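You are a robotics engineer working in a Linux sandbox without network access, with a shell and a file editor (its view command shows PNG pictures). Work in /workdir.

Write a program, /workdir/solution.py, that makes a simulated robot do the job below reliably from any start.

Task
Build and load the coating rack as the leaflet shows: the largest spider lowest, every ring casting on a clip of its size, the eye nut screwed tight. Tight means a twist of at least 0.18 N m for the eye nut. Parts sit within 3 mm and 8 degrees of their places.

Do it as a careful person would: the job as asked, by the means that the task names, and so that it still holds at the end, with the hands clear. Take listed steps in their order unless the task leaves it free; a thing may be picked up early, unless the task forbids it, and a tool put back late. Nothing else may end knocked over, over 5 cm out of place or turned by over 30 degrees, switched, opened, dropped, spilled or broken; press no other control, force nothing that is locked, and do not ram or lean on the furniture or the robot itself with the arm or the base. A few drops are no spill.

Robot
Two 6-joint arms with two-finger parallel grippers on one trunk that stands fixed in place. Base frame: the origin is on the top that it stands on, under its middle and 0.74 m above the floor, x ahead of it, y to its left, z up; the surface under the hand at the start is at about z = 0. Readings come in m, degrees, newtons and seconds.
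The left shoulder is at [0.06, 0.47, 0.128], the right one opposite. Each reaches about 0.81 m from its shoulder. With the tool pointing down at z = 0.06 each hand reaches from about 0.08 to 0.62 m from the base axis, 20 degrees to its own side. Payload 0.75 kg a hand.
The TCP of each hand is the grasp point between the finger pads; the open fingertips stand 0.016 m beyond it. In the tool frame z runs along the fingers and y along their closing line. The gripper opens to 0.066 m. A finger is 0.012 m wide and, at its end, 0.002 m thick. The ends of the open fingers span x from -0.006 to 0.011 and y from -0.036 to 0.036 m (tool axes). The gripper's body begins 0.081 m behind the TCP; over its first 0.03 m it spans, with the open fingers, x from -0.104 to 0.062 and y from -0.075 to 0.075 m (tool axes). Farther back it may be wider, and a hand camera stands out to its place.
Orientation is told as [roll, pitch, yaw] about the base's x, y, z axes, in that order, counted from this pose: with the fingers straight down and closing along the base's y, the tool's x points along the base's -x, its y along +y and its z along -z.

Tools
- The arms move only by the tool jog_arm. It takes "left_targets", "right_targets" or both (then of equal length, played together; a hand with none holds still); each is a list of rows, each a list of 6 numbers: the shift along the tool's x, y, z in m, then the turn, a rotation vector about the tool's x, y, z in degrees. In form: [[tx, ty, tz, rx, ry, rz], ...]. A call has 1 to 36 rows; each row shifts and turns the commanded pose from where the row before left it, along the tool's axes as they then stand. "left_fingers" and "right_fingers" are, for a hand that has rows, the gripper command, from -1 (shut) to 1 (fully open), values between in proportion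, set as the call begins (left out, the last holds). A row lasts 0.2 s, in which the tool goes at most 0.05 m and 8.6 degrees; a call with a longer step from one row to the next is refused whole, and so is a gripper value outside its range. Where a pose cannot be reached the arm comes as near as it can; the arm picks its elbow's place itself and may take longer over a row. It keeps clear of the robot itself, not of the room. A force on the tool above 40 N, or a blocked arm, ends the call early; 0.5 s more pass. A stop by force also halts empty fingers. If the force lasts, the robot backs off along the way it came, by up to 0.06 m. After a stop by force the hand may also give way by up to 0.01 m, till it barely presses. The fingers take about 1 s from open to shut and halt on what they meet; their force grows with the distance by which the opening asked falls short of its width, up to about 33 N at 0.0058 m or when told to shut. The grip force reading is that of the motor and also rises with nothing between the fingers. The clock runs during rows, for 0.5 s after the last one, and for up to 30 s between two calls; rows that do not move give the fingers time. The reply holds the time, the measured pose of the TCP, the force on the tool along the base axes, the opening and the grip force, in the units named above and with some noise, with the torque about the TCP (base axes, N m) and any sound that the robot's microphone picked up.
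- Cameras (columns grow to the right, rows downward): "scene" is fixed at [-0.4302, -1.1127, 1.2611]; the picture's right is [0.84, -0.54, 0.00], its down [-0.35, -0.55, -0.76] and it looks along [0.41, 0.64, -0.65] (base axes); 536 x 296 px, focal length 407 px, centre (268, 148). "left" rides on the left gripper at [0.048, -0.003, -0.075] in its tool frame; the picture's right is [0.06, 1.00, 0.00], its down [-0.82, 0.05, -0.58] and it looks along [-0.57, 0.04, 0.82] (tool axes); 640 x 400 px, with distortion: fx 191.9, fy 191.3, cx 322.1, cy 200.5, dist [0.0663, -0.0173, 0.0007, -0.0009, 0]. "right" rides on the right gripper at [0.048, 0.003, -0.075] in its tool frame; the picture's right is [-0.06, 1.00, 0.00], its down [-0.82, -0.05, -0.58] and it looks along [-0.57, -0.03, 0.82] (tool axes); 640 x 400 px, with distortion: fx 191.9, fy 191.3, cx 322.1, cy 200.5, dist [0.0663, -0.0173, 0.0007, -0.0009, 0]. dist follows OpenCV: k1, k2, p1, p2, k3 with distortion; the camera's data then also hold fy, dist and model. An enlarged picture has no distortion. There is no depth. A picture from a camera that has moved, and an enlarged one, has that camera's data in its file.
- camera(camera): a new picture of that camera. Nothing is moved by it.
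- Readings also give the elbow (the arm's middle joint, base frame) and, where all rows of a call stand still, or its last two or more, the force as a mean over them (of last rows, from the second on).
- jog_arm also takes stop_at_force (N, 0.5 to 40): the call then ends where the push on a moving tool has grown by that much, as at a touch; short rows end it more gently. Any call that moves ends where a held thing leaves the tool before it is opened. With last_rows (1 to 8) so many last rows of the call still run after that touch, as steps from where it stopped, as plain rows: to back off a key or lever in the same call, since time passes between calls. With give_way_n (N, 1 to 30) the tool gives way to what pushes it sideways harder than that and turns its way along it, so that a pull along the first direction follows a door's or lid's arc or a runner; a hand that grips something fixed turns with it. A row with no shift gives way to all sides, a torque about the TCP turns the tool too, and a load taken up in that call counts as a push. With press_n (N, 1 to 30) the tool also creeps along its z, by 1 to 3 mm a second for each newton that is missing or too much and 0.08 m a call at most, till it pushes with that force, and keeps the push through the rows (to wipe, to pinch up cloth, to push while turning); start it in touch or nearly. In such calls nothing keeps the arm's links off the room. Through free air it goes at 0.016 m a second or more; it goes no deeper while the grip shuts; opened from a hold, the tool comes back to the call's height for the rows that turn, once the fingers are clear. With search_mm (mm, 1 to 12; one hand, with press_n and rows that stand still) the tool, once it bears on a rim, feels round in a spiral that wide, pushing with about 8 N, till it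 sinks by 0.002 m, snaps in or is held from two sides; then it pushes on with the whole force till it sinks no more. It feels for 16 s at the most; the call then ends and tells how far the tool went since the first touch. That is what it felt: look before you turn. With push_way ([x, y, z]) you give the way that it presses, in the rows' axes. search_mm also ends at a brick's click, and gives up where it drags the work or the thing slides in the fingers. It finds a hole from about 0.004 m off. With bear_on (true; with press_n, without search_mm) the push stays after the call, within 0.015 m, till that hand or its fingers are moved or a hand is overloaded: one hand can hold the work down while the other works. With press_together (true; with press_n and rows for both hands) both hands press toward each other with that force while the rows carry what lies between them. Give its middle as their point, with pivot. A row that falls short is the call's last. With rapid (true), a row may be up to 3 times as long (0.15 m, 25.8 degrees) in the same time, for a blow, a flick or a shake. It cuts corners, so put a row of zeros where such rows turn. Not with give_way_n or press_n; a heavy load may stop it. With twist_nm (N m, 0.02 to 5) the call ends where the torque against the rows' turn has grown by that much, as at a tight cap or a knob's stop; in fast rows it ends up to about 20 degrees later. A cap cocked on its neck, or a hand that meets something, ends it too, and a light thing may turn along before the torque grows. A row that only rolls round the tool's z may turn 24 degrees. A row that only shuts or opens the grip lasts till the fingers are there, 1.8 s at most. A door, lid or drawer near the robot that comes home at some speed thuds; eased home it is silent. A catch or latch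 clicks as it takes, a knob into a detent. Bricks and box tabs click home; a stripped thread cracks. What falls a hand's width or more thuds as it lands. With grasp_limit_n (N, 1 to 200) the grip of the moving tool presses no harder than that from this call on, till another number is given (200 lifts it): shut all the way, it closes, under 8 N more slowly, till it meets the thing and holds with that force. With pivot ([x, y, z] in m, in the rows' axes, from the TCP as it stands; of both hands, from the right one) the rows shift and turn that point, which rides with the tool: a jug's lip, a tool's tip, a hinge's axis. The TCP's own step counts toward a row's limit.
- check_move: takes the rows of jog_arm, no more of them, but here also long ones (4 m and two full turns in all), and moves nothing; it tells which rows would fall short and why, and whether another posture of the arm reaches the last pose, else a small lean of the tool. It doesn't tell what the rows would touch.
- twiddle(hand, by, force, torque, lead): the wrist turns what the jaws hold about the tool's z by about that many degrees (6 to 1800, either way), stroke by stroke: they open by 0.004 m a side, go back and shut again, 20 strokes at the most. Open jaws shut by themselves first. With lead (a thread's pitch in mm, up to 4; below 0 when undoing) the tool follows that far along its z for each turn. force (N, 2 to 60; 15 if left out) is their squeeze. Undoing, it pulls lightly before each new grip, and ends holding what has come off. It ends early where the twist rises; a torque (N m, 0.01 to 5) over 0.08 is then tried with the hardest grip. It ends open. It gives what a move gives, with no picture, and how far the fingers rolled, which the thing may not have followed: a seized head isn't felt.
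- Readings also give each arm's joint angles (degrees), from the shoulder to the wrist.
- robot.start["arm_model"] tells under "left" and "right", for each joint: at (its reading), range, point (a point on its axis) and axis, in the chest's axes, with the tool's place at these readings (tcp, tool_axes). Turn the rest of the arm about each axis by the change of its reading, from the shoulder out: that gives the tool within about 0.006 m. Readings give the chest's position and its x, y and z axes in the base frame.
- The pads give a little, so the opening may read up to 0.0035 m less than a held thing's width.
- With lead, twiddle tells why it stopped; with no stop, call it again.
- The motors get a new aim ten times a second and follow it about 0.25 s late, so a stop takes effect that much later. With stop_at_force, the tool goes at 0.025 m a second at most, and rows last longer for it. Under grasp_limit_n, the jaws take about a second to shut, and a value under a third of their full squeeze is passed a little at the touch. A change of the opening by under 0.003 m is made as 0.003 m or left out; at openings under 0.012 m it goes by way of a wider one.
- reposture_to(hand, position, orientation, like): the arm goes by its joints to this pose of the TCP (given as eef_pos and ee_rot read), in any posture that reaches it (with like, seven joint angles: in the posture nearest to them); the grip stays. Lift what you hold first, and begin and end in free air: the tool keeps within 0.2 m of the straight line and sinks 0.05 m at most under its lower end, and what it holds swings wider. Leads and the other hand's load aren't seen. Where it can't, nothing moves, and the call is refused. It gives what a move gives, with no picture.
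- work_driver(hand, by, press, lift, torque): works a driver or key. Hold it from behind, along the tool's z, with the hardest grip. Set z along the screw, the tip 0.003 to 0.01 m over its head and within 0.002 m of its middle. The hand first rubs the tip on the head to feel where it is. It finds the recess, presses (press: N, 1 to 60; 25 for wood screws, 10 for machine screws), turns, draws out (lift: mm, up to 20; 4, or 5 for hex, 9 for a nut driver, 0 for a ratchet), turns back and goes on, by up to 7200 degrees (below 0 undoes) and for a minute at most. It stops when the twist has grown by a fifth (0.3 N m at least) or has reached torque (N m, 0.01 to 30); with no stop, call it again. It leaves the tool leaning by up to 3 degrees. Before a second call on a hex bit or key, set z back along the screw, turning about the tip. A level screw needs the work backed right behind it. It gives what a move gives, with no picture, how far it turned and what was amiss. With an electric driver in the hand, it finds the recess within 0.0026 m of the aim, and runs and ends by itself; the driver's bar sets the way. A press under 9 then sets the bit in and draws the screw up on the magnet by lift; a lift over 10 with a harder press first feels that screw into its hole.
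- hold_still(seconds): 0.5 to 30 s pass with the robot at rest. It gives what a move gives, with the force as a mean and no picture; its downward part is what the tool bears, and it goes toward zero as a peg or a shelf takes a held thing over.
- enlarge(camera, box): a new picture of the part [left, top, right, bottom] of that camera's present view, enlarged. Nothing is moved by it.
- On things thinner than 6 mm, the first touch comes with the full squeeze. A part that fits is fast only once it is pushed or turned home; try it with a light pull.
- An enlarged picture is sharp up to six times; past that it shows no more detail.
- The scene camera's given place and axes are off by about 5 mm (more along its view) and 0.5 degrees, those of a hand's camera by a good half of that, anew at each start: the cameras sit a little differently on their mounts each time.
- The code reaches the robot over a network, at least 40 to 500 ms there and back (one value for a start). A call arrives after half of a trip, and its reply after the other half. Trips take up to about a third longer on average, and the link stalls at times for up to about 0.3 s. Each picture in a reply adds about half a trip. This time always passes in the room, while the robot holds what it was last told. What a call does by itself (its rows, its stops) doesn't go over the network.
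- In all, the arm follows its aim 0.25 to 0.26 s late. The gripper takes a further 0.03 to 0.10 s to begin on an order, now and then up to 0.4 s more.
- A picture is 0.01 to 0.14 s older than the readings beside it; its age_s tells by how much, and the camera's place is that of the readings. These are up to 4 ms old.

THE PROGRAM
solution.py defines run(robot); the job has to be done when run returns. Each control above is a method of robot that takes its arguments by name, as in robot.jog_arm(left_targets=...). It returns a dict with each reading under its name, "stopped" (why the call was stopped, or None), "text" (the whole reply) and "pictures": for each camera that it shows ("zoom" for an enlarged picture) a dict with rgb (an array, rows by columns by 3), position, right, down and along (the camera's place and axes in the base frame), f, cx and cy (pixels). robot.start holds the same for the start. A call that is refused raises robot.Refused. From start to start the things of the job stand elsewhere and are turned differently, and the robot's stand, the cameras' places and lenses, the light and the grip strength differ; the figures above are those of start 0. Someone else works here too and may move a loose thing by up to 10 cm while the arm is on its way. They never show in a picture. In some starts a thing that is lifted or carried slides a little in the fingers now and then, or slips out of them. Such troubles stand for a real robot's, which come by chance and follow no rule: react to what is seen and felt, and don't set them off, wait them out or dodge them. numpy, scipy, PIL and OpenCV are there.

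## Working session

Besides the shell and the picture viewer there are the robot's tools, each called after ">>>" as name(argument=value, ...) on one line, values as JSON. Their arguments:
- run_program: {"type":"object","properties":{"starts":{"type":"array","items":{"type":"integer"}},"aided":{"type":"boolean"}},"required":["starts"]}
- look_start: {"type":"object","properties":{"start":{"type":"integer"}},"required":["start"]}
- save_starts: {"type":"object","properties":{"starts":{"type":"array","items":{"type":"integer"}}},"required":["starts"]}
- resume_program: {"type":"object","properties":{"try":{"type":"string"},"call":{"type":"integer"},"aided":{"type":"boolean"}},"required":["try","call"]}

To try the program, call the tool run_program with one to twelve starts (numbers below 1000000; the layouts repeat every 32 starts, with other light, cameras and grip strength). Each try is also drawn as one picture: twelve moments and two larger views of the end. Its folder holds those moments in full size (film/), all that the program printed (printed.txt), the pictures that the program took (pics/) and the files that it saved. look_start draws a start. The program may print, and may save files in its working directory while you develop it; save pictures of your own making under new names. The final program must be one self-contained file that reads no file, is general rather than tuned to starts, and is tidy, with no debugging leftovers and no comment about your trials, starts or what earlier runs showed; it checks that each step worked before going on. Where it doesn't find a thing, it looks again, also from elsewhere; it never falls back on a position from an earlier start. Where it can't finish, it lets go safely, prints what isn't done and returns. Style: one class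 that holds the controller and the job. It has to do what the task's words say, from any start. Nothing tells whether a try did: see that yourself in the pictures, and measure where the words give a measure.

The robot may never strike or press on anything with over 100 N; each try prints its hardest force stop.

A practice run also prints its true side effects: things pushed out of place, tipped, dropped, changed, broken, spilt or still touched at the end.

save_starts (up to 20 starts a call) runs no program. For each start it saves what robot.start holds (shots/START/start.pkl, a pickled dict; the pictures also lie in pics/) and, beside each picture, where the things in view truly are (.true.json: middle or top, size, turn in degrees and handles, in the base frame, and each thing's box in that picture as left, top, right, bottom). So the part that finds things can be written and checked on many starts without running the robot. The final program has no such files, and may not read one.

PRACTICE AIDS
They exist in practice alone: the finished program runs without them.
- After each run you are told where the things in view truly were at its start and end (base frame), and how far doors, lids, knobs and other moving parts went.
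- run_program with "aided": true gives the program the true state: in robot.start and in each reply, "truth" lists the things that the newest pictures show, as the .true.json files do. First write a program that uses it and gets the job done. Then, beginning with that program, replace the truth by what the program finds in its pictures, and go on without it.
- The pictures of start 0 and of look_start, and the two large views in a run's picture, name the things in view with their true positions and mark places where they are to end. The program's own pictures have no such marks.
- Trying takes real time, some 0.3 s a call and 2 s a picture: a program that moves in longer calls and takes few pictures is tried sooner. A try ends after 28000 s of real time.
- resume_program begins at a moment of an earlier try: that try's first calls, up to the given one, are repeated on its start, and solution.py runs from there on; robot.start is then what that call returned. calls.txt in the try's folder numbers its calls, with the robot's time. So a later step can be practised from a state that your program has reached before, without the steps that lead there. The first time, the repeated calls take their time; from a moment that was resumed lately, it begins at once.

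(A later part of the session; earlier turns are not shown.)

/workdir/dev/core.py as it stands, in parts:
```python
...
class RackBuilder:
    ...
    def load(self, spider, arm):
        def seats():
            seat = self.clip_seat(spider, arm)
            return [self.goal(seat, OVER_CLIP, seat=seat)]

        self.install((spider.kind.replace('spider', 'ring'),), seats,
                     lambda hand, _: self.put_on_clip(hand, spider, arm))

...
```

```bash
cd /workdir && cat src/e_seeing.py
```

```text
    # ------------------------------------------------------------ seeing

    def camera(self, picture):
        return self.tool(picture['hand'], picture['q']) @ self.mount(picture['hand'])

    def photograph(self, hand, points=None, margin=0.0):
        """A picture by the hand's camera, enlarged on these points if there are any."""
        if points is None:
            picture = self.robot.camera(camera=hand)['pictures'][hand]
        else:
            seen = carried(inv(self.tool(hand) @ self.mount(hand)), points)
            uv = np.clip(project(self.lens[hand], seen), 0, (640, 400))
            border = 3 + margin * self.lens[hand]['f'] / max(np.median(seen[:, 2]), .05)
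            half = np.clip(np.max((np.ptp(uv, axis=0) / 2 + border) / (1.6, 1)), 34, 200) * np.array([1.6, 1])
            middle = np.clip((uv.min(0) + uv.max(0)) / 2, half, (640, 400) - half)
            box = np.r_[middle - half, middle + half].round().astype(int).tolist()
            picture = self.robot.enlarge(camera=hand, box=box)['pictures']['zoom']
        q = solve_joints(hand, self.told_camera(picture) @ inv(self.told_mount[hand]))
        return dict(picture, hand=hand, q=q, image=channels(picture['rgb']),
                    opening=self.opening(hand))

    def close_up(self, hand, thing, margin):
        return self.photograph(hand, carried(self.pose_of(thing), thing.shape.edges[:, :3]), margin)

    def pose_of(self, thing):
        for hand in HANDS:
            if self.held[hand] is thing:
                return self.tool(hand) @ thing.grip
        return thing.pose

    def visible_edges(self, picture, thing, pose):
        hand, camera = picture['hand'], self.camera(picture)
        outline = edge_pixels(picture, inv(camera) @ pose, thing.shape.edges)
        points = carried(pose, outline.points)
        others = [moved_balls(other.shape.balls, self.pose_of(other)) for other in self.things
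                  if other is not thing and other.kind not in ('tray', 'leaflet')
                  and not (thing.kind == 'post' and other.kind == 'stand')]
        own = moved_balls(thing.shape.balls, pose) * (1, 1, 1, .85)
        in_tool = carried(self.mount(hand) @ inv(camera), points)
        hidden = (behind_balls(points, camera[:3, 3], np.vstack([own] + others))
                  | behind_fingers(in_tool, self.mount(hand)[:3, 3], picture['opening']))
        return thing.shape.edges[in_frame(picture, outline.uv) & ~hidden]

    def measure(self, picture, thing, spread, radius=0.0, yaws=(0.0,), pose=None):
        """Fits a thing's outline near its expected pose; the fit's share says how well it holds."""
        camera, shape = self.camera(picture), thing.shape
        pose = self.pose_of(thing) if pose is None else pose
        edges = self.visible_edges(picture, thing, pose)
        if len(edges) > 5 and (radius or len(yaws) > 1):
            centre = carried(pose, shape.height / 2 * Z)
            pose = best_on_grid(picture, camera, edges, pose, centre, radius, yaws, shape.step)
            edges = self.visible_edges(picture, thing, pose)
        if len(edges) < max(6, .2 * len(shape.edges)):
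            return SimpleNamespace(pose=pose, share=0.0, count=0)
        to_room = np.kron(np.eye(2), pose[:3, :3]) / spread[:, None]
        fit = fit_outline(picture, inv(camera) @ pose, edges, to_room.T @ to_room,
                          1.3 * shape.step, (1.1 if thing.kind in NUTS else .6) * MM)
        fit.pose = camera @ fit.seen
        return fit

    @staticmethod
    def yaws_for(shape, span=np.pi):
        if not shape.symmetry:
            return (0.0,)
        span = min(span, np.pi / shape.symmetry)
        return np.linspace(-span, span, 2 * int(span * shape.radius / shape.step / 1.6) + 3)

    def on_tray(self, points, margin=0.0):
        inside = np.zeros(points.shape[:-1], bool)
        for tray in self.all_of('tray'):
            inside |= np.all(np.abs(carried(inv(tray.pose), points)[..., :2]) < TRAY_HALF + margin, axis=-1)
        return inside

    def blobs(self, picture, shape, floor):
        """Places at the floor's height where a patch of the shape's colour and size stands out."""
        radius, height = shape.blob
        cell, hand, camera = max(2 * MM, radius / 8), picture['hand'], self.camera(picture)
        middle = self.stand.pose[1, 3] if self.stand else 0
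        x, y = np.meshgrid(np.arange(.0, .73, cell), np.arange(-.7, .7, cell) + middle)
        grid = np.dstack([x, y, np.full_like(x, floor + height)])
        seen = carried(inv(camera), grid)
        uv = project(picture, seen)
        clear = in_frame(picture, uv) & ~behind_fingers(
            carried(self.mount(hand), seen), self.mount(hand)[:3, 3], picture['opening'])
        clear &= self.on_tray(grid) == (floor > 0)
        colour = grey_closing(pixels_at(picture['image'], uv) @ shape.colour, int(1.3 * radius / cell))
        means = []
        for sigma in np.array([.6, 1.3]) * radius / cell:
            weight = cv2.GaussianBlur(clear * 1.0, (0, 0), sigma)
            means.append(cv2.GaussianBlur(colour * clear, (0, 0), sigma) / (weight + 1e-6))
        contrast = (means[0] - means[1]) * clear
        peaks = (contrast == maximum_filter(contrast, int(2.5 * radius / cell))) & (contrast > 2.5)
        return grid[peaks][np.argsort(-contrast[peaks])]

    def explained(self, picture, place):
        """Whether a known thing lies at this place or hides it."""
        balls = self.obstacles(*self.all_of('tray'))
        middles = [self.middle(thing) for thing in self.things if thing.shape.grasps]
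        return (behind_balls(place[None], self.camera(picture)[:3, 3], balls * (1, 1, 1, 1.3))[0]
                or np.min(norm(balls[:, :3] - place, axis=1) - balls[:, 3]) < 4 * MM
                or any(norm(middle - place) < .015 for middle in middles))

    @staticmethod
    def new_thing(kind, pose):
        return SimpleNamespace(kind=kind, shape=SHAPES[kind], pose=pose, grip=None, fitted=False)

    def middle(self, thing):
        return carried(self.pose_of(thing), thing.shape.height / 2 * Z)

    def identify(self, picture, kinds, place, floor, spread):
        """Which of these kinds best explains what the picture shows at a place."""
        candidates, sight = [], place - self.camera(picture)[:3, 3]
        for kind in kinds:
            shape = SHAPES[kind]
            height = floor + carried(shape.rest, shape.height / 2 * Z)[2]
            middle = place + sight * (height - place[2]) / sight[2]
            thing = self.new_thing(kind, flat(*middle[:2], z=floor) @ shape.rest)
            fit = self.measure(picture, thing, spread, 5.5 * shape.step, self.yaws_for(shape))
            thing.pose = fit.pose
            candidates.append((fit.share * min(1, fit.count / len(shape.edges) / .55), thing))
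        return max(candidates, key=lambda candidate: candidate[0])

    def all_of(self, *kinds):
        return [thing for thing in self.things if thing.kind in kinds]

    def overlook(self, hand, place):
        """Goes to where the camera sees this part of the table from high above."""
        self.park(OTHER[hand])
        out = np.array([np.clip(place[0] - .05, .2, .34), min(place[1], .45)]) - SHOULDER[hand][:2]
        eye = SHOULDER[hand][:2] + unit(out) * np.clip(norm(out), .22, .38)
        self.travel(hand, facing(np.r_[eye, .40], np.r_[place, 0], 0))
        if not self.held[hand] and self.opening(hand) < FULL_OPENING - 2 * MM:
            self.set_fingers(hand, FULL_OPENING)

    def scan(self, hand, wanted, spread):
        """Adds what the camera now shows of the wanted things: {kinds that look alike: number}."""
        picture = self.photograph(hand)
        for kinds, number in wanted.items():
            for floor in (RING_ON_TRAY, 0) if kinds[0] in RINGS else (0,):
                places, misses = self.blobs(picture, SHAPES[kinds[len(kinds) // 2]], floor), 0
                for place in places:
                    if len(self.all_of(*kinds)) >= number or misses > 5:
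                        break
                    if self.explained(picture, place):
                        continue
                    share, thing = self.identify(picture, kinds, place, floor, spread)
                    if share > .55:
                        close = self.close_up(hand, thing, .015)
                        share, thing = self.identify(close, kinds, self.middle(thing), floor, spread)
                    if share > .74 and not self.explained(picture, self.middle(thing)):
                        self.things.append(thing)
                    else:
                        misses += 1

    def search(self, hands, wanted, first=(), spread=LOOSELY):
        """Looks over the table, from more and more places, until all wanted things are known."""
        for hand in hands:
            for place in tuple(first) + SEARCH_PLACES[hand]:
                wanted = {kinds: n for kinds, n in wanted.items() if len(self.all_of(*kinds)) < n}
                if not wanted:
                    return
                self.overlook(hand, place)
                self.scan(hand, wanted, spread)
        for kinds, number in wanted.items():
            if len(self.all_of(*kinds)) < number:
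                raise RuntimeError(f'could not find every {" or ".join(kinds)}')

    def find_leaflet(self, hand):
        """The leaflet's board stands behind the work, where the gripper's body could meet it."""
        behind = self.stand.pose[:2, 3] + (.2, 0)
        for side in (0, .12, -.12):
            self.overlook(hand, behind + (0, side))
            leaflet = self.new_thing('leaflet', flat(*behind))
            fit = self.measure(self.photograph(hand), leaflet, LOOSELY, .3, np.linspace(-.4, .4, 17))
            if fit.share > .7 and fit.count > .55 * len(leaflet.shape.edges):
                leaflet.pose = fit.pose
                self.things.append(leaflet)
                return
        raise RuntimeError('could not find the leaflet')

    def find_post_turn(self, hand):
        """Turns the stand's frame to the flats of its square post, as several close looks show them."""
        flange, turns = carried(self.stand.pose, FLANGE_TOP * Z), []

        def awkwardness(pose):
            sight = carried(pose, MOUNT[hand][:3, 3]) - flange
            return norm(sight) + .4 * abs(np.arcsin(unit(sight)[2]) - 58 * DEG)

        for pose in sorted(self.viewpoints(hand, self.stand, 80), key=awkwardness)[:10]:
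            self.travel(hand, pose)
            post = self.new_thing('post', self.stand.pose)
            fit = self.measure(self.close_up(hand, post, .006), post, ON_POST, .004, self.yaws_for(post.shape))
            if fit.share > .7 and fit.count > .5 * len(post.shape.edges):
                turns.append(np.exp(4j * yaw_of(fit.pose)))
                agreeing = [other for other in turns if abs(other - turns[-1]) < 4 * 3 * DEG]
                if len(agreeing) == 3:
                    self.stand.pose = flat(*flange[:2], np.angle(sum(agreeing)) / 4)
                    return
        raise RuntimeError('could not see how the post is turned')

    # ------------------------------------------------------------ calibration

    def sighting_model(self, hand, q, pose):
        """How the errors (18), the thing's place (3) and a look's noise show in its seen pose."""
        tool = np.eye(4) if q is None else self.tool(hand, q)
        camera, back = tool @ self.mount(hand), np.kron(np.eye(2), pose[:3, :3].T)
        axes, lever = camera[:3, :3].T, pose[:3, 3] - camera[:3, 3]
        seat = -back @ np.vstack([np.hstack([axes, 0 * axes]), np.hstack([np.cross(axes, lever), axes])]).T
        joints, sag, noise = np.zeros((6, 6)), np.zeros((6, 6)), np.diag(FINGER_NOISE)
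        if q is not None:
            joints = -back @ jacobian(hand, q + self.joint_errors(hand, q), pose[:3, 3])
            sag, noise = joints * gravity_levers(hand, q), seat * LOOK_NOISE
        return inv(camera) @ pose, np.hstack([joints, sag, seat]), back[:, (0, 1, 5)], noise @ noise.T

    def solve_errors(self):
        """Least squares over all sightings, for both arms' errors and the fixtures' places.
        Returns the information matrix."""
        fixtures = [thing for thing in self.things if thing.kind in ('stand', 'tray')]
        for thing in fixtures:
            thing.pose = flat(*thing.pose[:2, 3], yaw_of(thing.pose))
        spread = np.r_[ERROR_SPREAD, ERROR_SPREAD, np.ones(3 * len(fixtures))]
        for softness in (1e4, 1e3, 100, 30):
            information = np.diag(spread ** -2)
            pull = -information[:, :36] @ np.concatenate([self.errors[hand] for hand in HANDS])
            for hand, q, thing, fit in self.sightings:
                seen, errors, place, noise = self.sighting_model(hand, q, thing.pose if thing else np.eye(4))
                rows = np.zeros((6, len(spread)))
                rows[:, 18 * HANDS.index(hand):][:, :18] = errors
                if thing:
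                    rows[:, 36 + 3 * [t is thing for t in fixtures].index(True):][:, :3] = place
                blur = inv(np.eye(6) + fit.information @ noise)
                miss = to_twist(inv(fit.seen) @ seen)
                weight = 1 / (1 + miss @ blur @ fit.information @ miss / softness)
                information += weight * rows.T @ blur @ fit.information @ rows
                pull += weight * rows.T @ blur @ (fit.pull - fit.information @ miss)
            step = np.linalg.solve(information, pull)
            for k, hand in enumerate(HANDS):
                self.errors[hand] += step[18 * k:18 * k + 18]
            for thing, (x, y, yaw) in zip(fixtures, step[36:].reshape(-1, 3)):
                thing.pose = shift(x, y) @ thing.pose @ turn(Z, yaw)
        return information

    def sight_fingers(self, hand):
        """The fingers' edges against the far wall show how the camera sits on the gripper."""
        self.travel(hand, flat(.45, .94 * SHOULDER[hand][1], z=.37) @ turn(Y, -55 * DEG) @ DOWN)
        for opening in (.025, FULL_OPENING):
            self.set_fingers(hand, opening)
            edges = finger_edges(self.opening(hand))
            picture = self.photograph(hand, carried(self.tool(hand), edges[:, :3]), .008)
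            seen = inv(self.mount(hand))
            edges = edges[in_frame(picture, edge_pixels(picture, seen, edges).uv)]
            fit = fit_outline(picture, seen, edges, np.diag(np.repeat([.006, .02], 3) ** -2), .007)
            if fit.share > .75:
                self.sightings.append((hand, None, None, fit))
                self.solve_errors()

    def sight_fixture(self, hand, thing, rough=False):
        picture = self.close_up(hand, thing, .06 if rough else .02)
        fit = self.measure(picture, thing, ROUGHLY, .06 if rough else .018, self.yaws_for(thing.shape, .1))
        if fit.share > .65 and fit.count > .35 * len(thing.shape.edges):
            self.sightings.append((hand, picture['q'], thing, fit))
            return True
        return False

    def viewpoints(self, hand, thing, number):
        """Random safe poses from which the hand's camera sees a fixture."""
        balls, poses = self.obstacles(), []
        for _ in range(40 * number):
            eye = self.random.uniform((.1, -.3, .2), (.4, .3, .42)) + thing.pose[1, 3] * Y
            target = thing.pose[:3, 3] + self.random.normal(0, .025, 3) + .03 * Z
            pose = facing(eye, target, self.random.uniform(-np.pi, np.pi))
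            if (reach_left(hand, pose) > .015 and pose[2, 2] < -.7 and .1 < pose[0, 3] < .4
                    and pose[1, 3] * SENSE[hand] < .1 and abs(pose[1, 3]) < .55
                    and room_around(hand, pose, FULL_OPENING, balls) > .04):
                poses.append(pose)
            if len(poses) == number:
                break
        return poses

    def calibrate(self, hand, fixtures, looks):
        """Looks at the fixtures from the poses that tell most about the arm's errors."""
        self.park(OTHER[hand])
        views = [(thing, pose) for thing in fixtures for pose in self.viewpoints(hand, thing, 60)]
        own, done = slice(18 * HANDS.index(hand), 18 * HANDS.index(hand) + 18), 0
        for _ in range(2 * looks):
            unsure = inv(self.solve_errors())[own, own]
            if done == looks:
                return

            def gain(view):
                q = solve_joints(hand, view[1])
                _, errors, _, noise = self.sighting_model(hand, q, view[0].pose)
                noise = noise + np.diag(np.array([.0002, .0002, .0005, .002, .002, 1]) ** 2)
                told = np.linalg.slogdet(np.eye(6) + inv(noise) @ errors @ unsure @ errors.T)[1]
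                way = np.abs(q - self.joints(hand)).max()
                return told - way * (6 if done < 2 else .3)

            thing, pose = views.pop(int(np.argmax([gain(view) for view in views])))
            self.travel(hand, pose)
            done += self.sight_fixture(hand, thing, rough=done < 3)
        raise RuntimeError(f'could not calibrate the {hand} arm')

    def survey(self):
        """Calibrates both arms and finds everything that the job needs."""
        for hand in HANDS:
            self.travel(hand, shift(z=max(0, .26 - self.tool(hand)[2, 3])) @ self.tool(hand))
            self.park(hand)
        for hand, kind in (('right', 'stand'), ('left', 'tray')):
            self.sight_fingers(hand)
            self.search([hand], {(kind,): 1}, spread=ROUGHLY)
            self.stand = self.things[0]
            self.sight_fixture(hand, self.things[-1], rough=True)
            self.calibrate(hand, self.all_of('stand', 'tray'), 9)
        self.search(HANDS, {RINGS: 12}, [self.things[-1].pose[:2, 3]])
        near = 'left' if self.stand.pose[1, 3] > 0 else 'right'
        self.find_leaflet(near)
        self.find_post_turn(near)
        self.search(HANDS[::-1], STOCK)
```

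```bash
cd /workdir && cat src/f_plan.py src/g_hands.py
```

```text
    # ------------------------------------------------------------ planning

    @staticmethod
    def tool_on(pose, grasp):
        """The tool's pose for a grasp; on the table it is raised as far as the fingertips need."""
        tool = pose @ grasp.pose
        if pose[2, 3] > RING_ON_TRAY / 2:
            return tool
        return shift(z=max(0, pose[2, 3] + .7 * MM - carried(tool, FINGERTIP_CORNERS)[:, 2].min())) @ tool

    def strain(self, hand, pose, height, opening, balls):
        """How awkward it is to come down on this pose from a height above it; inf if it can't be done."""
        poses = (pose, shift(z=height) @ pose)
        reach = min(reach_left(hand, pose) for pose in poses)
        if reach < 4 * MM:
            return np.inf
        room = min(room_around(hand, pose, opening, balls) for pose in poses)
        if room < 3 * MM:
            return np.inf
        return 2 * np.exp(-reach / .015) + 6 * np.exp(-room / .007)

    def ways_to(self, thing, goals, grasps, balls):
        """The ways in which a hand can have the thing at one of the goals, the easiest first.
        grasps: {(hand, index): cost so far}."""
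        ways = []
        for (hand, index), cost in grasps.items():
            grasp = thing.shape.grasps[index]
            for goal in goals:
                pose = self.tool_on(goal.pose, grasp)
                strain = self.strain(hand, pose, goal.height, grasp.width + SPARE_OPENING, balls)
                if strain < np.inf:
                    ways.append(SimpleNamespace(cost=cost + goal.cost + strain, thing=thing, hand=hand,
                                                index=index, grasp=grasp, goal=goal))
        return sorted(ways, key=lambda way: way.cost)

    @staticmethod
    def goal(pose, height=HOVER, cost=0.0, seat=None):
        """Where a thing is let go, from how high it comes down, and its seat in the rack, if any."""
        return SimpleNamespace(pose=pose, height=height, cost=cost, seat=seat)

    @staticmethod
    def all_grasps(thing):
        return {(hand, k): grasp.cost for hand in HANDS for k, grasp in enumerate(thing.shape.grasps)}

    @staticmethod
    def cheapest(ways, number):
        grasps = {}
        for way in ways:
            if sum(hand == way.hand for hand, _ in grasps) < number:
                grasps.setdefault((way.hand, way.index), way.cost)
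        return grasps

    def free_spots(self, shape, balls, number):
        """Random places on the bare table, away from the rack, where such a thing could be set down."""
        spots = []
        for _ in range(30 * number):
            pose = flat(*self.random.uniform((.16, -.5, -np.pi), (.46, .5, np.pi))) @ shape.rest
            load = moved_balls(shape.balls, pose)
            if (apart(pose, self.stand.pose) > .14 + shape.radius / 2
                    and np.min(cdist(load[:, :3], balls[:, :3]) - balls[:, 3] - load[:, 3:]) > .025):
                spots.append(self.goal(pose))
            if len(spots) == number:
                break
        return spots

    def on_the_way(self, thing, seats, balls, number):
        """Free spots as goals, each with the cost of going on from there to one of the seats."""
        puts = self.cheapest(self.ways_to(thing, seats, self.all_grasps(thing), balls), 10)
        spots = self.free_spots(thing.shape, balls, number)
        for spot in spots:
            onward = self.ways_to(thing, [spot], puts, balls)
            spot.cost = RELAY_COST + (onward[0].cost if onward else 30 + 10 * abs(spot.pose[1, 3]))
        return spots

    def plan(self, things, seats):
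        """The easiest move of one of these things to a seat, or else to a spot on the way there."""
        if things[0].kind == 'lying nut':
            balls = self.obstacles(things[0])
            seats = [self.goal(spot.pose @ NEARLY_UPRIGHT, cost=spot.cost)
                     for spot in self.on_the_way(self.new_thing('nut', None), seats, balls, 150)]
        direct, picks = [], []
        for thing in things:
            balls = self.obstacles(thing)
            picks += self.ways_to(thing, [self.goal(thing.pose)], self.all_grasps(thing), balls)
            own = [way for way in picks if way.thing is thing]
            direct += self.ways_to(thing, seats, self.cheapest(own, 60), balls)
        if not picks:
            raise RuntimeError(f'no hand can get at the {things[0].kind}')
        best = min(direct, key=lambda way: way.cost, default=None)
        if best is None or best.cost > RELAY_COST + min(seat.cost for seat in seats) + 1:
            thing = min(picks, key=lambda way: way.cost).thing
            balls, own = self.obstacles(thing), [way for way in picks if way.thing is thing]
            spots = self.on_the_way(thing, seats, balls, 150)
            best = min(direct + self.ways_to(thing, spots, self.cheapest(own, 10), balls),
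                       key=lambda way: way.cost, default=None)
        if best is None:
            raise RuntimeError(f'no way to bring the {things[0].kind} to its place')
        return best

    def post_seats(self, kind, height):
        """Where a part may be let go on the post: at its seat, or a short slide above it."""
        turns = np.arange(12) * 30 * DEG
        if kind in SPIDERS:
            turns = (np.arange(4) * 90 + SIZES[kind.split()[0]][2]) * DEG
        slides = [slide for slide in (.001, .012, .025, .04) if height + slide < POST_TOP - .005] or [.001]
        seats = [self.stand.pose @ flat(0, 0, yaw, height) for yaw in turns]
        return [self.goal(shift(z=slide) @ seat, ENTRY - height - slide, 20 * slide, seat)
                for seat in seats for slide in slides]

    @staticmethod
    def clip_seat(spider, arm, pose=None):
        """The place of the ring on this arm, with the spider at its own or at the given pose."""
        reach = SIZES[spider.kind.split()[0]][1] * MM
        return (spider.pose if pose is None else pose) @ turn(Z, arm * np.pi / 2) @ shift(reach, 0, RING_ON_ARM)

    # ------------------------------------------------------------ keeping track of things

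    def sight(self, hand, thing, spread, radius=.006, span=.12, picture=None):
        """The thing's pose, measured anew near the expected one; None if it isn't there."""
        picture = picture or self.close_up(hand, thing, radius + 3 * MM)
        fit = self.measure(picture, thing, spread, radius, self.yaws_for(thing.shape, span))
        return fit.pose if fit.share > .62 and fit.count >= 12 else None

    def sight_among(self, hand, thing, poses, otherwise=None):
        """The thing's pose, near whichever of these poses the picture bears out best, if any."""
        picture = self.photograph(hand, np.vstack([carried(pose, thing.shape.edges[:, :3]) for pose in poses]), .005)
        fits = [self.measure(picture, thing, 2 * IN_FINGERS, .003, pose=pose) for pose in poses]
        best = max(fits, key=lambda fit: fit.share * min(1, fit.count / len(thing.shape.edges) / .4))
        return best.pose if best.share > .72 and best.count >= 12 else otherwise

    def best_views(self, hand, thing):
        """Poses from which the hand's camera sees much of a thing on the rack from nearby."""
        def worth(pose):
            view = dict(self.lens[hand], hand=hand, q=self.joints_for(hand, pose), opening=self.opening(hand))
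            share = len(self.visible_edges(view, thing, thing.pose)) / len(thing.shape.edges)
            return share - 2 * norm(self.camera(view)[:3, 3] - thing.pose[:3, 3])

        return sorted(self.viewpoints(hand, thing, 60), key=worth, reverse=True)[:3]

    def sight_from_elsewhere(self, hand, thing):
        for pose in self.best_views(hand, thing):
            self.travel(hand, pose)
            seen = self.sight(hand, thing, ON_POST, .003)
            if seen is not None:
                return seen
        return None

    def forget(self, thing):
        """Has the thing looked for anew; with a ring, also the tray and the other loose rings."""
        lost = [thing] + (self.loose(RINGS + ('tray',)) if thing.kind in RINGS else [])
        self.things = [other for other in self.things if not any(other is one for one in lost)]
        self.last_seen = thing.pose[:2, 3]

    def locate(self, hand, thing, spread):
        pose = self.sight(hand, thing, spread)
        if pose is None:
            self.forget(thing)
            raise RuntimeError(f'the {thing.kind} is not where it was')
        thing.pose = pose

    def rack_mark(self):
        """What shows the rack's place best from above: its top spider, or else its stand."""
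        spiders = [thing for thing in self.all_of(*SPIDERS) if thing.fitted]
        return max(spiders, key=lambda spider: spider.pose[2, 3], default=self.stand)

    def move_rack(self, mark, seen):
        """Shifts the whole rack to where its mark is seen."""
        place = carried(seen, (STUD_TOP if mark is self.stand else .01) * Z)
        yaw = yaw_of(seen @ inv(mark.pose)) * (mark is not self.stand)
        yaw -= np.clip(yaw, -SPIDER_PLAY, SPIDER_PLAY)
        move = flat(*place[:2], yaw) @ shift(*-self.stand.pose[:2, 3])
        for thing in self.things:
            if thing.fitted or thing is self.stand:
                thing.pose = move @ thing.pose

    def find_rack(self, hand):
        """Looks for the rack from high above, and brings the hand back to its place over it."""
        mark, over = self.rack_mark(), inv(self.stand.pose) @ self.tool(hand)
        for side in (0, .1, -.1):
            self.overlook(hand, self.stand.pose[:2, 3] + (0, side))
            seen = self.sight(hand, mark, LOOSELY, .12, np.pi)
            if seen is not None:
                self.move_rack(mark, self.sight_among(hand, mark, [seen], seen))
                self.travel(hand, self.stand.pose @ over)
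                return
        raise RuntimeError('could not find the rack')

    def track_rack(self, hand, points=None):
        """Measures the rack's mark, or its part round these points, as this hand sees it now."""
        mark = self.rack_mark()
        for last in (False, True):
            view = mark.shape.edges[:, :3] if points is None else points
            picture = self.photograph(hand, carried(mark.pose, view), .008 if points is None else .02)
            seen = self.sight(hand, mark, ON_POST, .003, .06, picture)
            if seen is not None:
                self.move_rack(mark, seen)
                return seen
            if not last:
                self.find_rack(hand)
        return mark.pose

    def confirm(self, hand, thing, seen, others):
        """Makes sure that a thing which was let go sits on its seat. If not, it counts as loose
        again, at whichever of the other poses it is seen."""
        seat = thing.pose
        seen = self.sight_among(hand, thing, others) if seen is None else seen
        seen = self.sight_from_elsewhere(hand, thing) if seen is None else seen
        if seen is None:
            self.forget(thing)
            raise RuntimeError(f'the {thing.kind} is not in its place')
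        if not self.sits_at(seen, seat):
            thing.pose = seen
            raise RuntimeError(f'the {thing.kind} does not sit right')

    @staticmethod
    def sits_at(seen, seat):
        """Whether a measured pose is the seat's, as far as the camera can tell."""
        off = inv(seat) @ seen
        return norm(off[:2, 3]) < 4 * MM and abs(off[2, 3]) < 5 * MM and off[2, 2] > np.cos(10 * DEG)

    # ------------------------------------------------------------ picking and placing

    def pick(self, hand, thing, grasp):
        self.park(OTHER[hand])
        self.set_fingers(hand, grasp.width + SPARE_OPENING)
        self.travel(hand, shift(z=HOVER) @ self.tool_on(thing.pose, grasp))
        for height in (.012, 0):
            self.locate(hand, thing, RESTING)
            goal = shift(z=height) @ self.tool_on(thing.pose, grasp)
            self.glide(hand, goal)
            self.settle(hand, goal, 1.5 * MM if height else .6 * MM)
        self.set_fingers(hand, 0)
        self.held[hand], thing.grip, thing.width = thing, inv(self.tool(hand)) @ thing.pose, grasp.width
        self.rise(hand, HOVER)
        self.check_grip(hand)

    def holding(self, hand):
        return self.held[hand] is not None and self.opening(hand) > self.held[hand].width / 2

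    def check_held(self, hand):
        if not self.holding(hand):
            raise RuntimeError(f'the {self.held[hand].kind} is not in the fingers')

    def check_grip(self, hand):
        """Measures how the held thing lies in the fingers now."""
        self.check_held(hand)
        thing = self.held[hand]
        pose = self.sight(hand, thing, IN_FINGERS, .004)
        if pose is None:
            slips = [shift(*PAD + slide * Z) @ turn(Y, swing * DEG) @ shift(*-PAD)
                     for slide in (-.003, 0, .003, .006) for swing in range(-30, 31, 10)]
            pose = self.sight_among(hand, thing, [self.tool(hand) @ slip @ thing.grip for slip in slips])
        if pose is None:
            raise RuntimeError(f'the {thing.kind} has shifted in the fingers')
        thing.grip = inv(self.tool(hand)) @ pose

    def carry(self, hand, pose):
        """Takes the held thing to a pose over the rack. The nut, a mirror, can't be measured there."""
        self.travel(hand, pose @ inv(self.held[hand].grip))
        (self.check_held if self.held[hand].kind == 'nut' else self.check_grip)(hand)

    def bring(self, hand, pose, within=None):
        """Takes the held thing straight to this pose; False if something holds it up."""
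        thing = self.held[hand]
        goal = pose @ inv(thing.grip)
        if self.glide(hand, goal) and within:
            self.settle(hand, goal, within)
        self.check_held(hand)
        short = self.pose_of(thing)[2, 3] - pose[2, 3]
        return short + self.reply[hand + '_wrist_force'][2] * .5 * MM < 5 * MM

    def release(self, hand, pose, height):
        """Lets go of the thing, which comes to rest at this pose, and lifts the hand off it."""
        thing = self.held[hand]
        thing.pose, self.held[hand] = pose, None
        self.set_fingers(hand, thing.width + SPARE_OPENING)
        self.rise(hand, height)

    def set_down(self, hand, spot):
        thing = self.held[hand]
        self.travel(hand, shift(z=HOVER) @ spot @ inv(thing.grip))
        tips = carried(spot @ inv(thing.grip), FINGERTIP_CORNERS)[:, 2].min()
        self.bring(hand, shift(z=max(.5 * MM, MM - tips)) @ spot, MM)
        if thing.kind == 'lying nut' and spot[2, 2] > .5:
            thing.kind, thing.shape, spot = 'nut', SHAPES['nut'], spot @ inv(NEARLY_UPRIGHT)
        self.release(hand, spot, HOVER)

    def lower_on_post(self, hand, goal):
        """Takes the held thing over the stud and down to the goal. Returns its seat."""
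        thing, height = self.held[hand], goal.pose[2, 3]
        self.carry(hand, shift(z=goal.height) @ goal.pose)
        before = self.stand.pose
        self.track_rack(hand)
        move = self.stand.pose @ inv(before)
        self.bring(hand, shift(z=STUD_TOP + .004 - height) @ move @ goal.pose, .5 * MM)
        levels = np.r_[STUD_TOP - .006, STUD_TOP - .016, np.arange(POST_TOP - .005, 0, -.018)]
        for level in np.r_[levels[levels > height + .004], height]:
            pose = shift(z=level - height) @ move @ goal.pose
            if not any(self.bring(hand, pose @ turn(Z, wiggle * DEG)) for wiggle in (0, 4, -4, 0)):
                raise RuntimeError(f'the {thing.kind} does not go down the post')
        return move @ goal.seat

    def put_on_post(self, hand, goal):
        thing = self.held[hand]
        self.release(hand, self.lower_on_post(hand, goal), goal.height)
        stuck = [shift(z=height) @ thing.pose for height in np.arange(0, POST_TOP + .005 - thing.pose[2, 3], .004)]
        self.confirm(hand, thing, self.sight(hand, thing, ON_POST, 0), stuck)

    def put_on_clip(self, hand, spider, arm):
        ring = self.held[hand]
        self.carry(hand, shift(z=OVER_CLIP) @ self.clip_seat(spider, arm))
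        ends = carried(turn(Z, arm * np.pi / 2), np.outer((0, spider.shape.radius), X))
        seat = self.clip_seat(spider, arm, self.track_rack(hand, ends))
        self.bring(hand, shift(z=.016) @ seat, .8 * MM)
        if not self.bring(hand, shift(z=1.5 * MM) @ seat, .8 * MM):
            raise RuntimeError(f'the {ring.kind} does not go over its clip')
        self.release(hand, seat, OVER_CLIP)
        perched = [seat @ shift(z=height) @ turn(axis, tilt * DEG) for height in (0, .005, .01, .014)
                   for axis in (X, Y) for tilt in (-30, -15, 0, 15, 30)]
        self.confirm(hand, ring, self.sight(hand, ring, ON_POST), perched)

    def put_away(self, hand):
        """Frees the hand: lifts it off the rack and sets what it still holds on a bare spot."""
        tool = self.tool(hand)
        self.rise(hand, max(.02, ENTRY + .03 - tool[2, 3]) if apart(tool, self.stand.pose) < .05 else .03)
        thing = self.held[hand]
        if thing is None:
            return
        if self.holding(hand):
            balls = self.obstacles()
            spot = min((spot.pose for spot in self.free_spots(thing.shape, balls, 150)), key=lambda spot:
                       self.strain(hand, spot @ inv(thing.grip), HOVER, thing.width + SPARE_OPENING, balls))
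            self.travel(hand, shift(z=HOVER) @ spot @ inv(thing.grip))
            self.glide(hand, shift(z=4 * MM) @ spot @ inv(thing.grip))
        self.release(hand, self.pose_of(thing), HOVER)
        self.forget(thing)
```

```bash
cd /workdir && cat src/h_nut.py src/i_job.py src/z_end.py dev/wrap.py dev/full.py dev/off.py dev/v.py dev/c.py dev/st.py dev/q1.py dev/q2.py
```

```text
    # ------------------------------------------------------------ screwing

    def wrist_angle(self, hand):
        """The last joint's angle, counted clockwise as seen from above."""
        return SENSE[hand] * self.joints(hand)[5]

    def roll(self, hand, angle):
        """Turns the gripped nut and follows its thread. Returns the twist that is then felt."""
        self.glide(hand, self.tool(hand) @ flat(0, 0, angle, PITCH * angle / (2 * np.pi)), pace=.8)
        return self.reply[hand + '_torque'][2]

    def stroke(self, hand, running):
        """One clockwise stroke, in small steps once the nut resists; True if it is tight then.
        running: the twists felt so far while it ran freely."""
        felt = [0.0] * 3
        while np.mean(felt[-3:]) < TIGHT:
            resists = max(felt[-2:]) > .3 * TIGHT
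            left = (JOINT_HIGH[5] if resists else STROKE_END) - self.wrist_angle(hand)
            if left < 3 * DEG or len(felt) > 60:
                return False
            twist = self.roll(hand, 3 * DEG if resists else min(left, 20 * DEG))
            felt.append(twist - np.median(running))
            if felt[-1] < .3 * TIGHT:
                running.append(twist)
        return True

    def regrip(self, hand, nut):
        """Takes the open hand half a turn back and grips the barrel on either side of the eye."""
        yaw = yaw_of(self.tool(hand) @ DOWN)
        self.track_rack(hand)
        for share in (.5, 1):
            goal = flat(*nut.pose[:2, 3], yaw + share * np.pi, THREAD_START - 2 * MM) @ nut.shape.grasps[0].pose
            self.glide(hand, goal, pace=1)
        self.settle(hand, goal, .7 * MM, 4)
        self.set_fingers(hand, 0)

    def screw_down(self, hand, nut):
        """Runs the gripped nut down in half turns until it is tight."""
        running, turns, tight = [0.0], 0.0, False
        for count in range(18):
            if count:
                self.regrip(hand, nut)
            begun = self.wrist_angle(hand)
            tight = self.stroke(hand, running)
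            turns += (self.wrist_angle(hand) - begun) / (2 * np.pi)
            self.set_fingers(hand, CLEAR_OF_EYE)
            if tight:
                break
        self.rise(hand, .06)
        if not tight:
            raise RuntimeError('the eye nut does not get tight')
        if turns * PITCH < (THREAD_START - self.stack_height()) / 2:
            raise RuntimeError('the eye nut jams before it is down')
        self.nut_tight = True

    # ------------------------------------------------------------ the job

    def loose(self, kinds):
        return [thing for thing in self.all_of(*kinds) if not thing.fitted]

    def install(self, kinds, seats, fit_in):
        """Brings one loose thing of these kinds to one of the seats(). Returns it and the hand used."""
        for _ in range(10):
            hands = HANDS if self.last_seen[1] > 0 else HANDS[::-1]
            self.search(hands, STOCK, [self.last_seen])
            astray = [thing for thing in self.loose(kinds) if thing.pose[2, 3] > RING_ON_TRAY + 3 * MM]
            way = self.plan(astray or self.loose(kinds), seats())
            try:
                self.pick(way.hand, way.thing, way.grasp)
                if way.goal.seat is None:
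                    self.set_down(way.hand, way.goal.pose)
                    continue
                fit_in(way.hand, way.goal)
                way.thing.fitted = True
                return way.thing, way.hand
            except RuntimeError as trouble:
                print(f'Trying again: {trouble}.')
                self.put_away(way.hand)
        raise RuntimeError(f'the {kinds[0]} would not go to its place')

    def stack_height(self):
        return FLANGE_TOP + sum(thing.shape.height for thing in self.things
                                if thing.fitted and thing.kind not in RINGS + NUTS)

    def stack(self, kind):
        return self.install((kind,), lambda: self.post_seats(kind, self.stack_height()), self.put_on_post)[0]

    def load(self, spider, arm):
        def seats():
            seat = self.clip_seat(spider, arm)
            return [self.goal(seat, OVER_CLIP, seat=seat)]

        self.install((spider.kind.replace('spider', 'ring'),), seats,
                     lambda hand, _: self.put_on_clip(hand, spider, arm))

    def fasten(self):
        def start_nut(hand, goal):
            seat = self.lower_on_post(hand, goal)
            self.bring(hand, shift(z=-MM) @ seat)
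            self.held[hand].pose, self.held[hand] = seat, None

        nut, hand = self.install(NUTS, lambda: self.post_seats('nut', THREAD_START), start_nut)
        self.screw_down(hand, nut)

    def build(self):
        self.survey()
        for size in SIZES:
            self.stack('spacer')
            spider = self.stack(size + ' spider')
            for arm in range(4):
                self.load(spider, arm)
        self.stack('collar')
        self.fasten()

    def not_done(self):
        parts = {'spacer': 3, 'collar': 1, **dict.fromkeys(SPIDERS, 1), **dict.fromkeys(RINGS, 4)}
        missing = {kind: number - sum(thing.fitted for thing in self.all_of(kind)) for kind, number in parts.items()}
        return ([f'{number} x {kind} not fitted' for kind, number in missing.items() if number]
                + ['eye nut not tight'] * (not self.nut_tight))

    def run(self):
        try:
            self.build()
        except (RuntimeError, self.robot.Refused) as trouble:
            print(f'Stopping: {trouble}.')
        for hand in HANDS:
            try:
                if self.held[hand]:
                    self.put_away(hand)
                self.set_fingers(hand, max(self.opening(hand), CLEAR_OF_EYE))
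                self.park(hand)
            except (RuntimeError, self.robot.Refused) as trouble:
                print(f'Could not clear the {hand} hand: {trouble}.')
        left = self.not_done()
        print('Not done: ' + ', '.join(left) + '.' if left else 'The rack is built and loaded, its eye nut tight.')

def run(robot):
    RackBuilder(robot).run()


# ---- development wrapper
import pickle, time, traceback, base64, zlib
np.set_printoptions(precision=1,suppress=True,linewidth=170)
class Spy:
    def __init__(s,robot): s.r=robot; s.log=[]; s.n=0; s.start=robot.start; s.Refused=robot.Refused; s.truth=robot.start.get('truth')
    def __getattr__(s,name):
        f=getattr(s.r,name)
        def g(**kw):
            s.n+=1; r=f(**kw); s.truth=r.get('truth') or s.truth
            if name not in ('camera','enlarge'):
                s.log.append(dict(kind='call',n=s.n,name=name,kw=kw,r={k:v for k,v in r.items() if k not in('pictures','truth')}))
                if 'out of reach' in r['text']: print('  #',s.n,[l[50:160] for l in r['text'].split('\n') if 'out of reach' in l])
                if r.get('stopped') or 'icrophone' in r['text'] or 'sound' in r['text']: print('  #',s.n,name,'STOPPED' if r.get('stopped') else '',r.get('stopped'),[l for l in r['text'].split('\n') if 'sound' in l or 'icrophone' in l])
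            return r
        return g
def tw(T): return to_twist(T)*[1e3,1e3,1e3,57.3,57.3,57.3]
class Dev(RackBuilder):
    def photograph(s,hand,*a,**k):
        p=super().photograph(hand,*a,**k); p['n']=s.robot.n
        s.robot.log.append(dict(kind='pic',n=p['n'],pic={k:v for k,v in p.items() if k not in('image','rgb')},jpg=cv2.imencode('.jpg',p['rgb'],[1,97,cv2.IMWRITE_JPEG_SAMPLING_FACTOR,cv2.IMWRITE_JPEG_SAMPLING_FACTOR_444])[1],cam=s.camera(p),truth=s.robot.truth)); return p
    def measure(s,picture,thing,*a,**k):
        before=s.pose_of(thing); f=super().measure(picture,thing,*a,**k)
        s.robot.log.append(dict(kind='fit',n=picture['n'],what=thing.kind,before=before,pose=f.pose,share=f.share,count=f.count,uv=f.outline.uv.astype('f2') if f.count else None,good=f.good if f.count else None))
        return f
    def settle(s,hand,goal,*a,**k):
        n=s.robot.n; ok=super().settle(hand,goal,*a,**k)
        s.robot.log.append(dict(kind='settle',n=s.robot.n,calls=s.robot.n-n,ok=ok,err=tw(inv(goal)@s.tool(hand)))); return ok
    def plan(s,*a,**k):
        w=super().plan(*a,**k); P=w.goal.pose@w.grasp.pose
        s.note('plan',thing=w.thing.kind,hand=w.hand,cost=w.cost,tilt=np.arccos(min(1,-P[2,2]))/DEG,at=w.thing.pose,goal=w.goal)
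        print('%d%s%s '%(s.robot.n,''.join(x[0] for x in w.thing.kind.split()).upper(),'' if w.goal.seat is not None else '>'),end='')
        return w
    def note(s,what,**k): s.robot.log.append(dict(kind='note',n=s.robot.n,what=what,**k))
    def confirm(s,hand,thing,seen,others):
        s.note('confirm',thing=thing.kind,off=None if seen is None else tw(inv(thing.pose)@seen))
        if seen is None: print(' [%d unseen %s]'%(s.robot.n,thing.kind))
        super().confirm(hand,thing,seen,others)
    def check_grip(s,hand):
        t=s.held[hand]; g=t.grip; super().check_grip(hand); d=tw(t.grip@inv(g)); s.note('grip',thing=t.kind,off=d)
        if norm(d[:3])>3.5 or norm(d[3:])>9: print(' [%d grip %s]'%(s.robot.n,d))
    def move_rack(s,mark,seen):
        a=s.stand.pose; super().move_rack(mark,seen); d=tw(inv(a)@s.stand.pose); s.note('rack',off=d)
        if norm(d[:3])>3 or abs(d[5])>3: print(' [%d rack %s]'%(s.robot.n,d))
    def find_rack(s,hand): print(' [%d find rack]'%s.robot.n); super().find_rack(hand)
    def put_away(s,hand): print(' [%d put away]'%s.robot.n); super().put_away(hand)
    def stroke(s,hand,running):
        s.tq=[]; r=super().stroke(hand,running); s.note('stroke',tq=s.tq)
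        print(' |%d'%len(s.tq),end='')
        if r or max(s.tq,default=0)>.15: print(' ',' '.join('%.0f'%(x*100) for x in s.tq),'base %.2f'%np.median(running))
        return r
    def roll(s,*a): r=super().roll(*a); s.tq.append(r); return r
    def survey(s): super().survey(); s.snap('found')
    def install(s,kinds,*a):
        s.snap('%d'%sum(t.fitted for t in s.things)); return super().install(kinds,*a)
    def snap(s,name):
        d={k:v for k,v in s.__dict__.items() if k not in('robot','reply','lens')}
        d['reply']={k:v for k,v in s.reply.items() if k not in('pictures','truth')}
        d['lens']={h:dict(p,rgb=None) for h,p in s.lens.items()}
        for _,_,_,f in s.sightings: f.outline=f.good=None
        sh=[t.shape for t in s.things]
        for t in s.things: t.shape=None
        s.robot.log.append(dict(kind='snap',n=s.robot.n,name=name,data=zlib.compress(pickle.dumps(d))))
        for t,x in zip(s.things,sh): t.shape=x
    def restore(s,data):
        s.__dict__.update(pickle.loads(zlib.decompress(base64.b64decode(data))))
        for t in s.things: t.shape=SHAPES[t.kind]
        for p in s.lens.values(): p['rgb']=np.zeros((400,640,3),'u1')
        s.__dict__.setdefault('nut_tight',False); s.__dict__.setdefault('last_seen',np.zeros(2))
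        if not hasattr(s,'reply'): s.reply=s.robot.r.start if 'left_eef_pos' in s.robot.r.start else s.robot.hold_still(seconds=.5)
    def show(s):
        for h in HANDS: e=s.errors[h]; print(h,'off',e[:6]/DEG,'sag',e[6:12],'mount',e[12:]*[1e3,1e3,1e3,57,57,57])
        print('; '.join('%s %s %.0f'%(t.kind,(s.middle(t)*1e3).round().astype(int),yaw_of(t.pose)/DEG) for t in s.things if 'ring' not in t.kind), ''.join(t.kind[0] for t in s.things if 'ring' in t.kind))
def run(robot):
    t=time.process_time()
    if 'STATE' in globals():
        b=Dev.__new__(Dev); b.robot=Spy(robot); b.robot.n=STATE_N; b.restore(STATE)
    else: b=Dev(Spy(robot))
    try: experiment(b)
    except Exception: traceback.print_exc(file=__import__('sys').stdout)
    print('cpu',round(time.process_time()-t),'calls',b.robot.n)
    pickle.dump(b.robot.log,open('log.pkl','wb'))
def experiment(b): b.run()
"""offline helper: a builder restored from a run's snapshot"""
import sys,zlib; sys.path.insert(0,'/workdir/dev')
from v import *
from core import *
np.set_printoptions(precision=2,suppress=True,linewidth=170)
def tw(T): return to_twist(T)*[1e3,1e3,1e3,57.3,57.3,57.3]
def builder(run,name='found',cls=RackBuilder):
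    L=load(run); e=[e for e in L if e['kind']=='snap' and (name is None or e['name']==name)][-1]
    b=cls.__new__(cls); b.__dict__.update(pickle.loads(zlib.decompress(e['data'])))
    for t in b.things: t.shape=SHAPES[t.kind]
    return b,{e['n']:e for e in L if e['kind']=='pic'},L
def draw(pic,*fits,sc=.7,txt=''):
    im=cv2.resize(cv2.resize(pic['rgb'][:,:,::-1],(640,400)),None,fx=sc,fy=sc,interpolation=cv2.INTER_AREA)
    for f in fits:
        if f.count:
            for u,g in zip(f.outline.uv,f.good): cv2.circle(im,tuple(np.round((u*[640/pic['rgb'].shape[1],400/pic['rgb'].shape[0]]+.5)*sc-.5).astype(int).tolist()),1,(0,0,255) if g else (255,255,0),-1)
        txt+=' %.2f'%f.share
    cv2.putText(im,txt,(4,14),0,0.5,(255,0,255),1); return im
def sheet(ims,cols=4,out='/workdir/view/a.png'):
    ims=list(ims)
    while len(ims)%cols: ims.append(ims[0]*0)
    cv2.imwrite(out,np.vstack([np.hstack(ims[i:i+cols]) for i in range(0,len(ims),cols)]))
"""v.py run  n1,n2,..|a:b  [cols scale] : pictures with their best/last fits;  v.py run list"""
import pickle,sys,cv2,numpy as np,glob
def load(run): return pickle.load(open((glob.glob(f'/workdir/runs/{run}*')[0])+'/log.pkl','rb'))
def picture(e):
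    p=dict(e['pic']); p['rgb']=cv2.imdecode(e['jpg'],1); a=p['rgb'].astype(np.float32); p['image']=np.dstack([a,150*np.log((a[...,2]+10)/(a[...,0]+10))]); return p
if __name__=='__main__':
    L=load(sys.argv[1]); P={e['n']:e for e in L if e['kind']=='pic'}; F={}
    for e in L:
        if e['kind']=='fit': F.setdefault(e['n'],[]).append(e)
    if sys.argv[2]=='list':
        a,b=map(int,sys.argv[3].split(':')) if len(sys.argv)>3 else (0,1e9)
        for n,e in P.items():
            if a<=n<=b:
                fs=sorted(F.get(n,[]),key=lambda f:-f['share'])[:3]
                print(n,e['pic']['hand'][0],'full' if 'dist' in e['pic'] else 'z%.1f'%(e['pic']['f']/192),'; '.join('%s %.2f %d (%.0f,%.0f,%.0f)'%(f['what'],f['share'],f['count'],*f['pose'][:3,3]*1e3) for f in fs))
        sys.exit()
    ns=[]
    for part in sys.argv[2].split(','):
        if ':' in part: a,b=map(int,part.split(':')); ns+=[n for n in P if a<=n<=b]
        else: ns.append(int(part))
    cols=int(sys.argv[3]) if len(sys.argv)>3 else 3; sc=float(sys.argv[4]) if len(sys.argv)>4 else .8
    ims=[]
    for n in ns:
        im=picture(P[n])['rgb'][:,:,::-1]; im=cv2.copyMakeBorder(im,0,max(0,400-im.shape[0]),0,max(0,640-im.shape[1]),0)[:400,:640]
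        im=cv2.resize(im,None,fx=sc,fy=sc,interpolation=cv2.INTER_AREA if sc<1 else cv2.INTER_CUBIC); txt=str(n); done=[]
        for f in sorted(F.get(n,[]),key=lambda f:-f['share']):
            if f['uv'] is None or any(np.linalg.norm(f['pose'][:3,3]-d)<.012 for d in done): continue
            if done and f['share']<.45: continue
            done.append(f['pose'][:3,3]); txt+=' %s %.2f'%(f['what'],f['share'])
            for u,g in zip(f['uv'].astype(float),f['good']): cv2.circle(im,tuple(np.round((u+.5)*sc-.5).astype(int).tolist()),1,(0,0,255) if g else (255,255,0),-1)
        cv2.putText(im,txt,(4,14),0,0.5,(255,0,255),1); ims.append(im)
    while len(ims)%cols: ims.append(ims[0]*0)
    cv2.imwrite('/workdir/view/a.png',np.vstack([np.hstack(ims[i:i+cols]) for i in range(0,len(ims),cols)]))
"""c.py run a:b : the calls"""
from off import *
L=load(sys.argv[1]); a,b=map(int,sys.argv[2].split(':'))
for e in L:
    if not a<=e['n']<=b: continue
    if e['kind']=='call':
        h='left' if 'left_targets' in e['kw'] or e['kw'].get('hand')=='left' else 'right'; r=e['r']
        print(e['n'],e['name'][:3],h[0],len(e['kw'].get(h+'_targets',[])),{k:v for k,v in e['kw'].items() if 'targets' not in k and e['name']=='jog_arm'} or '','t%.0f'%r['time_s'],(np.array(r[h+'_eef_pos'])*1e3).round(1),r[h+'_ee_rot'],'F',r[h+'_wrist_force'],'T',r[h+'_torque'],'w',r[h+'_gripper_width'],r[h+'_finger_force'],(r['stopped'] or '')[:70])
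    if e['kind']=='fit': print('    ',e['n'],e['what'],'%.2f'%e['share'],e['count'],'moved',tw(inv(e['before'])@e['pose']).round(1))
    if e['kind']=='settle': print('     settle',e['calls'],e['ok'],e['err'].round(1))
from off import *
for run in sys.argv[1:]:
    L=load(run); S=[e for e in L if e['kind']=='settle']
    c=np.array([e['calls'] for e in S]); d=np.array([norm(e['err'][:3]) for e in S])
    print(run,len(S),'calls',np.bincount(c),'err p50 %.2f p90 %.2f max %.2f'%(np.median(d),np.percentile(d,90),d.max()),'bad at',[(e['n'],round(norm(e['err'][:3]),1)) for e in S if norm(e['err'][:3])>1.6])
    b=builder(run,None)[0]
    for h in HANDS: print('   ',h,b.lag_learned[h][1]/DEG,b.lag_learned[h][-1]/DEG)
    for what in ('confirm','grip'):
        N=[e for e in L if e['kind']=='note' and e['what']==what and e['off'] is not None]
        for k in ('spacer','spider','ring','collar','nut'):
            o=np.array([e['off'] for e in N if k in e['thing']])
            if len(o) and what=='confirm': print('   ',what,k,len(o),'max',np.abs(o).max(0).round(1))
from off import *
import time
def desc(w):
    P=w.goal.pose@w.grasp.pose
    return '%s c%.1f t%d%s'%(w.hand[0],w.cost,np.arccos(min(1,-P[2,2]))/DEG,(' s%d'%(w.goal.cost/20*1e3) if w.goal.cost>.03 else '') if w.goal.final else ' ->(%d,%d)'%tuple(w.goal.pose[:2,3]*1e3))
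def inst(b,kinds,seats,seat=None):
    out=[]
    for k in range(4):
        t0=time.time()
        try: w=b.plan([t for t in b.all_of(*kinds) if not t.fitted],seats)
        except RuntimeError as e: print('  FAIL',kinds,e); return None
        out.append(desc(w)+(' %.0fs'%(time.time()-t0) if time.time()-t0>3 else '')); t=w.thing; t.pose=w.goal.pose; t.kind=t.kind.replace('lying ',''); t.shape=SHAPES[t.kind]
        if w.goal.final:
            if seat is not None: t.pose[2,3]=seat
            t.fitted=True; break
    print(' | '.join(out),end=';  '); return t
for run in sys.argv[1:]:
    b,P,L=builder(run); print('\n==',run,b.stand.pose[:2,3])
    for t in b.all_of('nut'):
        if t.pose[2,2]<.5: t.kind='lying nut'; t.shape=SHAPES[t.kind]
    h=FLANGE_TOP
    for size in SIZES:
        inst(b,('spacer',),b.post_seats('spacer',h),h); h+=.016
        sp=inst(b,(size+' spider',),b.post_seats(size+' spider',h),h); h+=.02
        print('\n   ',end='')
        for k in range(4): inst(b,(size+' ring',),[b.goal(b.clip_seat(sp,k),.03,0,True)])
        print()
    inst(b,('collar',),b.post_seats('collar',h),h); h+=.01
    if b.all_of(*NUTS): inst(b,NUTS,b.post_seats('nut',h),h)
from off import *
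import core
def gaps(hand,pose,opening,b,thing):
    out=[]
    for o in [('mast',MAST),('walls',WALLS+(*b.stand.pose[:3,3],0))]+[(t.kind,moved_balls(t.shape.balls,t.pose)) for t in b.things if t is not thing]:
        out.append((room_around(hand,pose,opening,o[1]),o[0]))
    return min(out)
for run,kind in (('028_start0','lying nut'),('028_start2','large ring'),('028_start7','large ring')):
    b,P,L=builder(run,None); t=b.loose((kind,))[0]; print(run,t.pose[:3,3],yaw_of(t.pose)/DEG, b.middle(t))
    for h in HANDS:
        for k,g in enumerate(t.shape.grasps):
            p=b.tool_on(t.pose,g); r=min(reach_left(h,q) for q in (p,shift(z=HOVER)@p))
            if r>-.012 and k%2==0: print('  ',h,k,'tilt %.0f'%(np.arccos(-p[2,2])/DEG),'reach %.0f'%(r*1e3),'q',(solve_joints(h,p)/DEG).round(),'room %.4f %s'%gaps(h,p,g.width+SPARE_OPENING,b,t))
```

```bash
cd /workdir && ls shots | wc -l && ls shots/0 shots/0/pics && python3 - <<'P'
import json,glob,numpy as np,collections
D=collections.defaultdict(list)
for s in range(32):
    T={}
    for f in glob.glob(f'shots/{s}/pics/*.true.json'):
        j=json.load(open(f)); 
        for t in (j if isinstance(j,list) else j.get('things',j.get('truth',[]))):
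            T[t['name']]=t
    if s==0: print(list(T)); print([t for n,t in T.items() if 'can' in n])
    for n,t in T.items(): D[n].append((s,t))
for n,v in D.items():
    if 'ring' in n: continue
    k='middle' if 'middle' in v[0][1] else 'top'
    p=np.array([t.get('middle',t.get('top')) for s,t in v])
    print(n,len(v),p.min(0),p.max(0),v[0][1].get('size'))
P
```

```text
32
shots/0:
pics
start.pkl

shots/0/pics:
000_left.json
000_left.png
000_left.true.json
000_right.json
000_right.png
000_right.true.json
000_scene.json
000_scene.png
000_scene.true.json
['spacer', 'large spider', 'large ring casting', 'medium spider', 'medium ring casting', 'small spider', 'small ring casting']
[]Traceback (most recent call last):
  File "<stdin>", line 15, in <module>
    return umr_minimum(a, axis, None, out, keepdims, initial, where)
TypeError: '<=' not supported between instances of 'NoneType' and 'NoneType'
```

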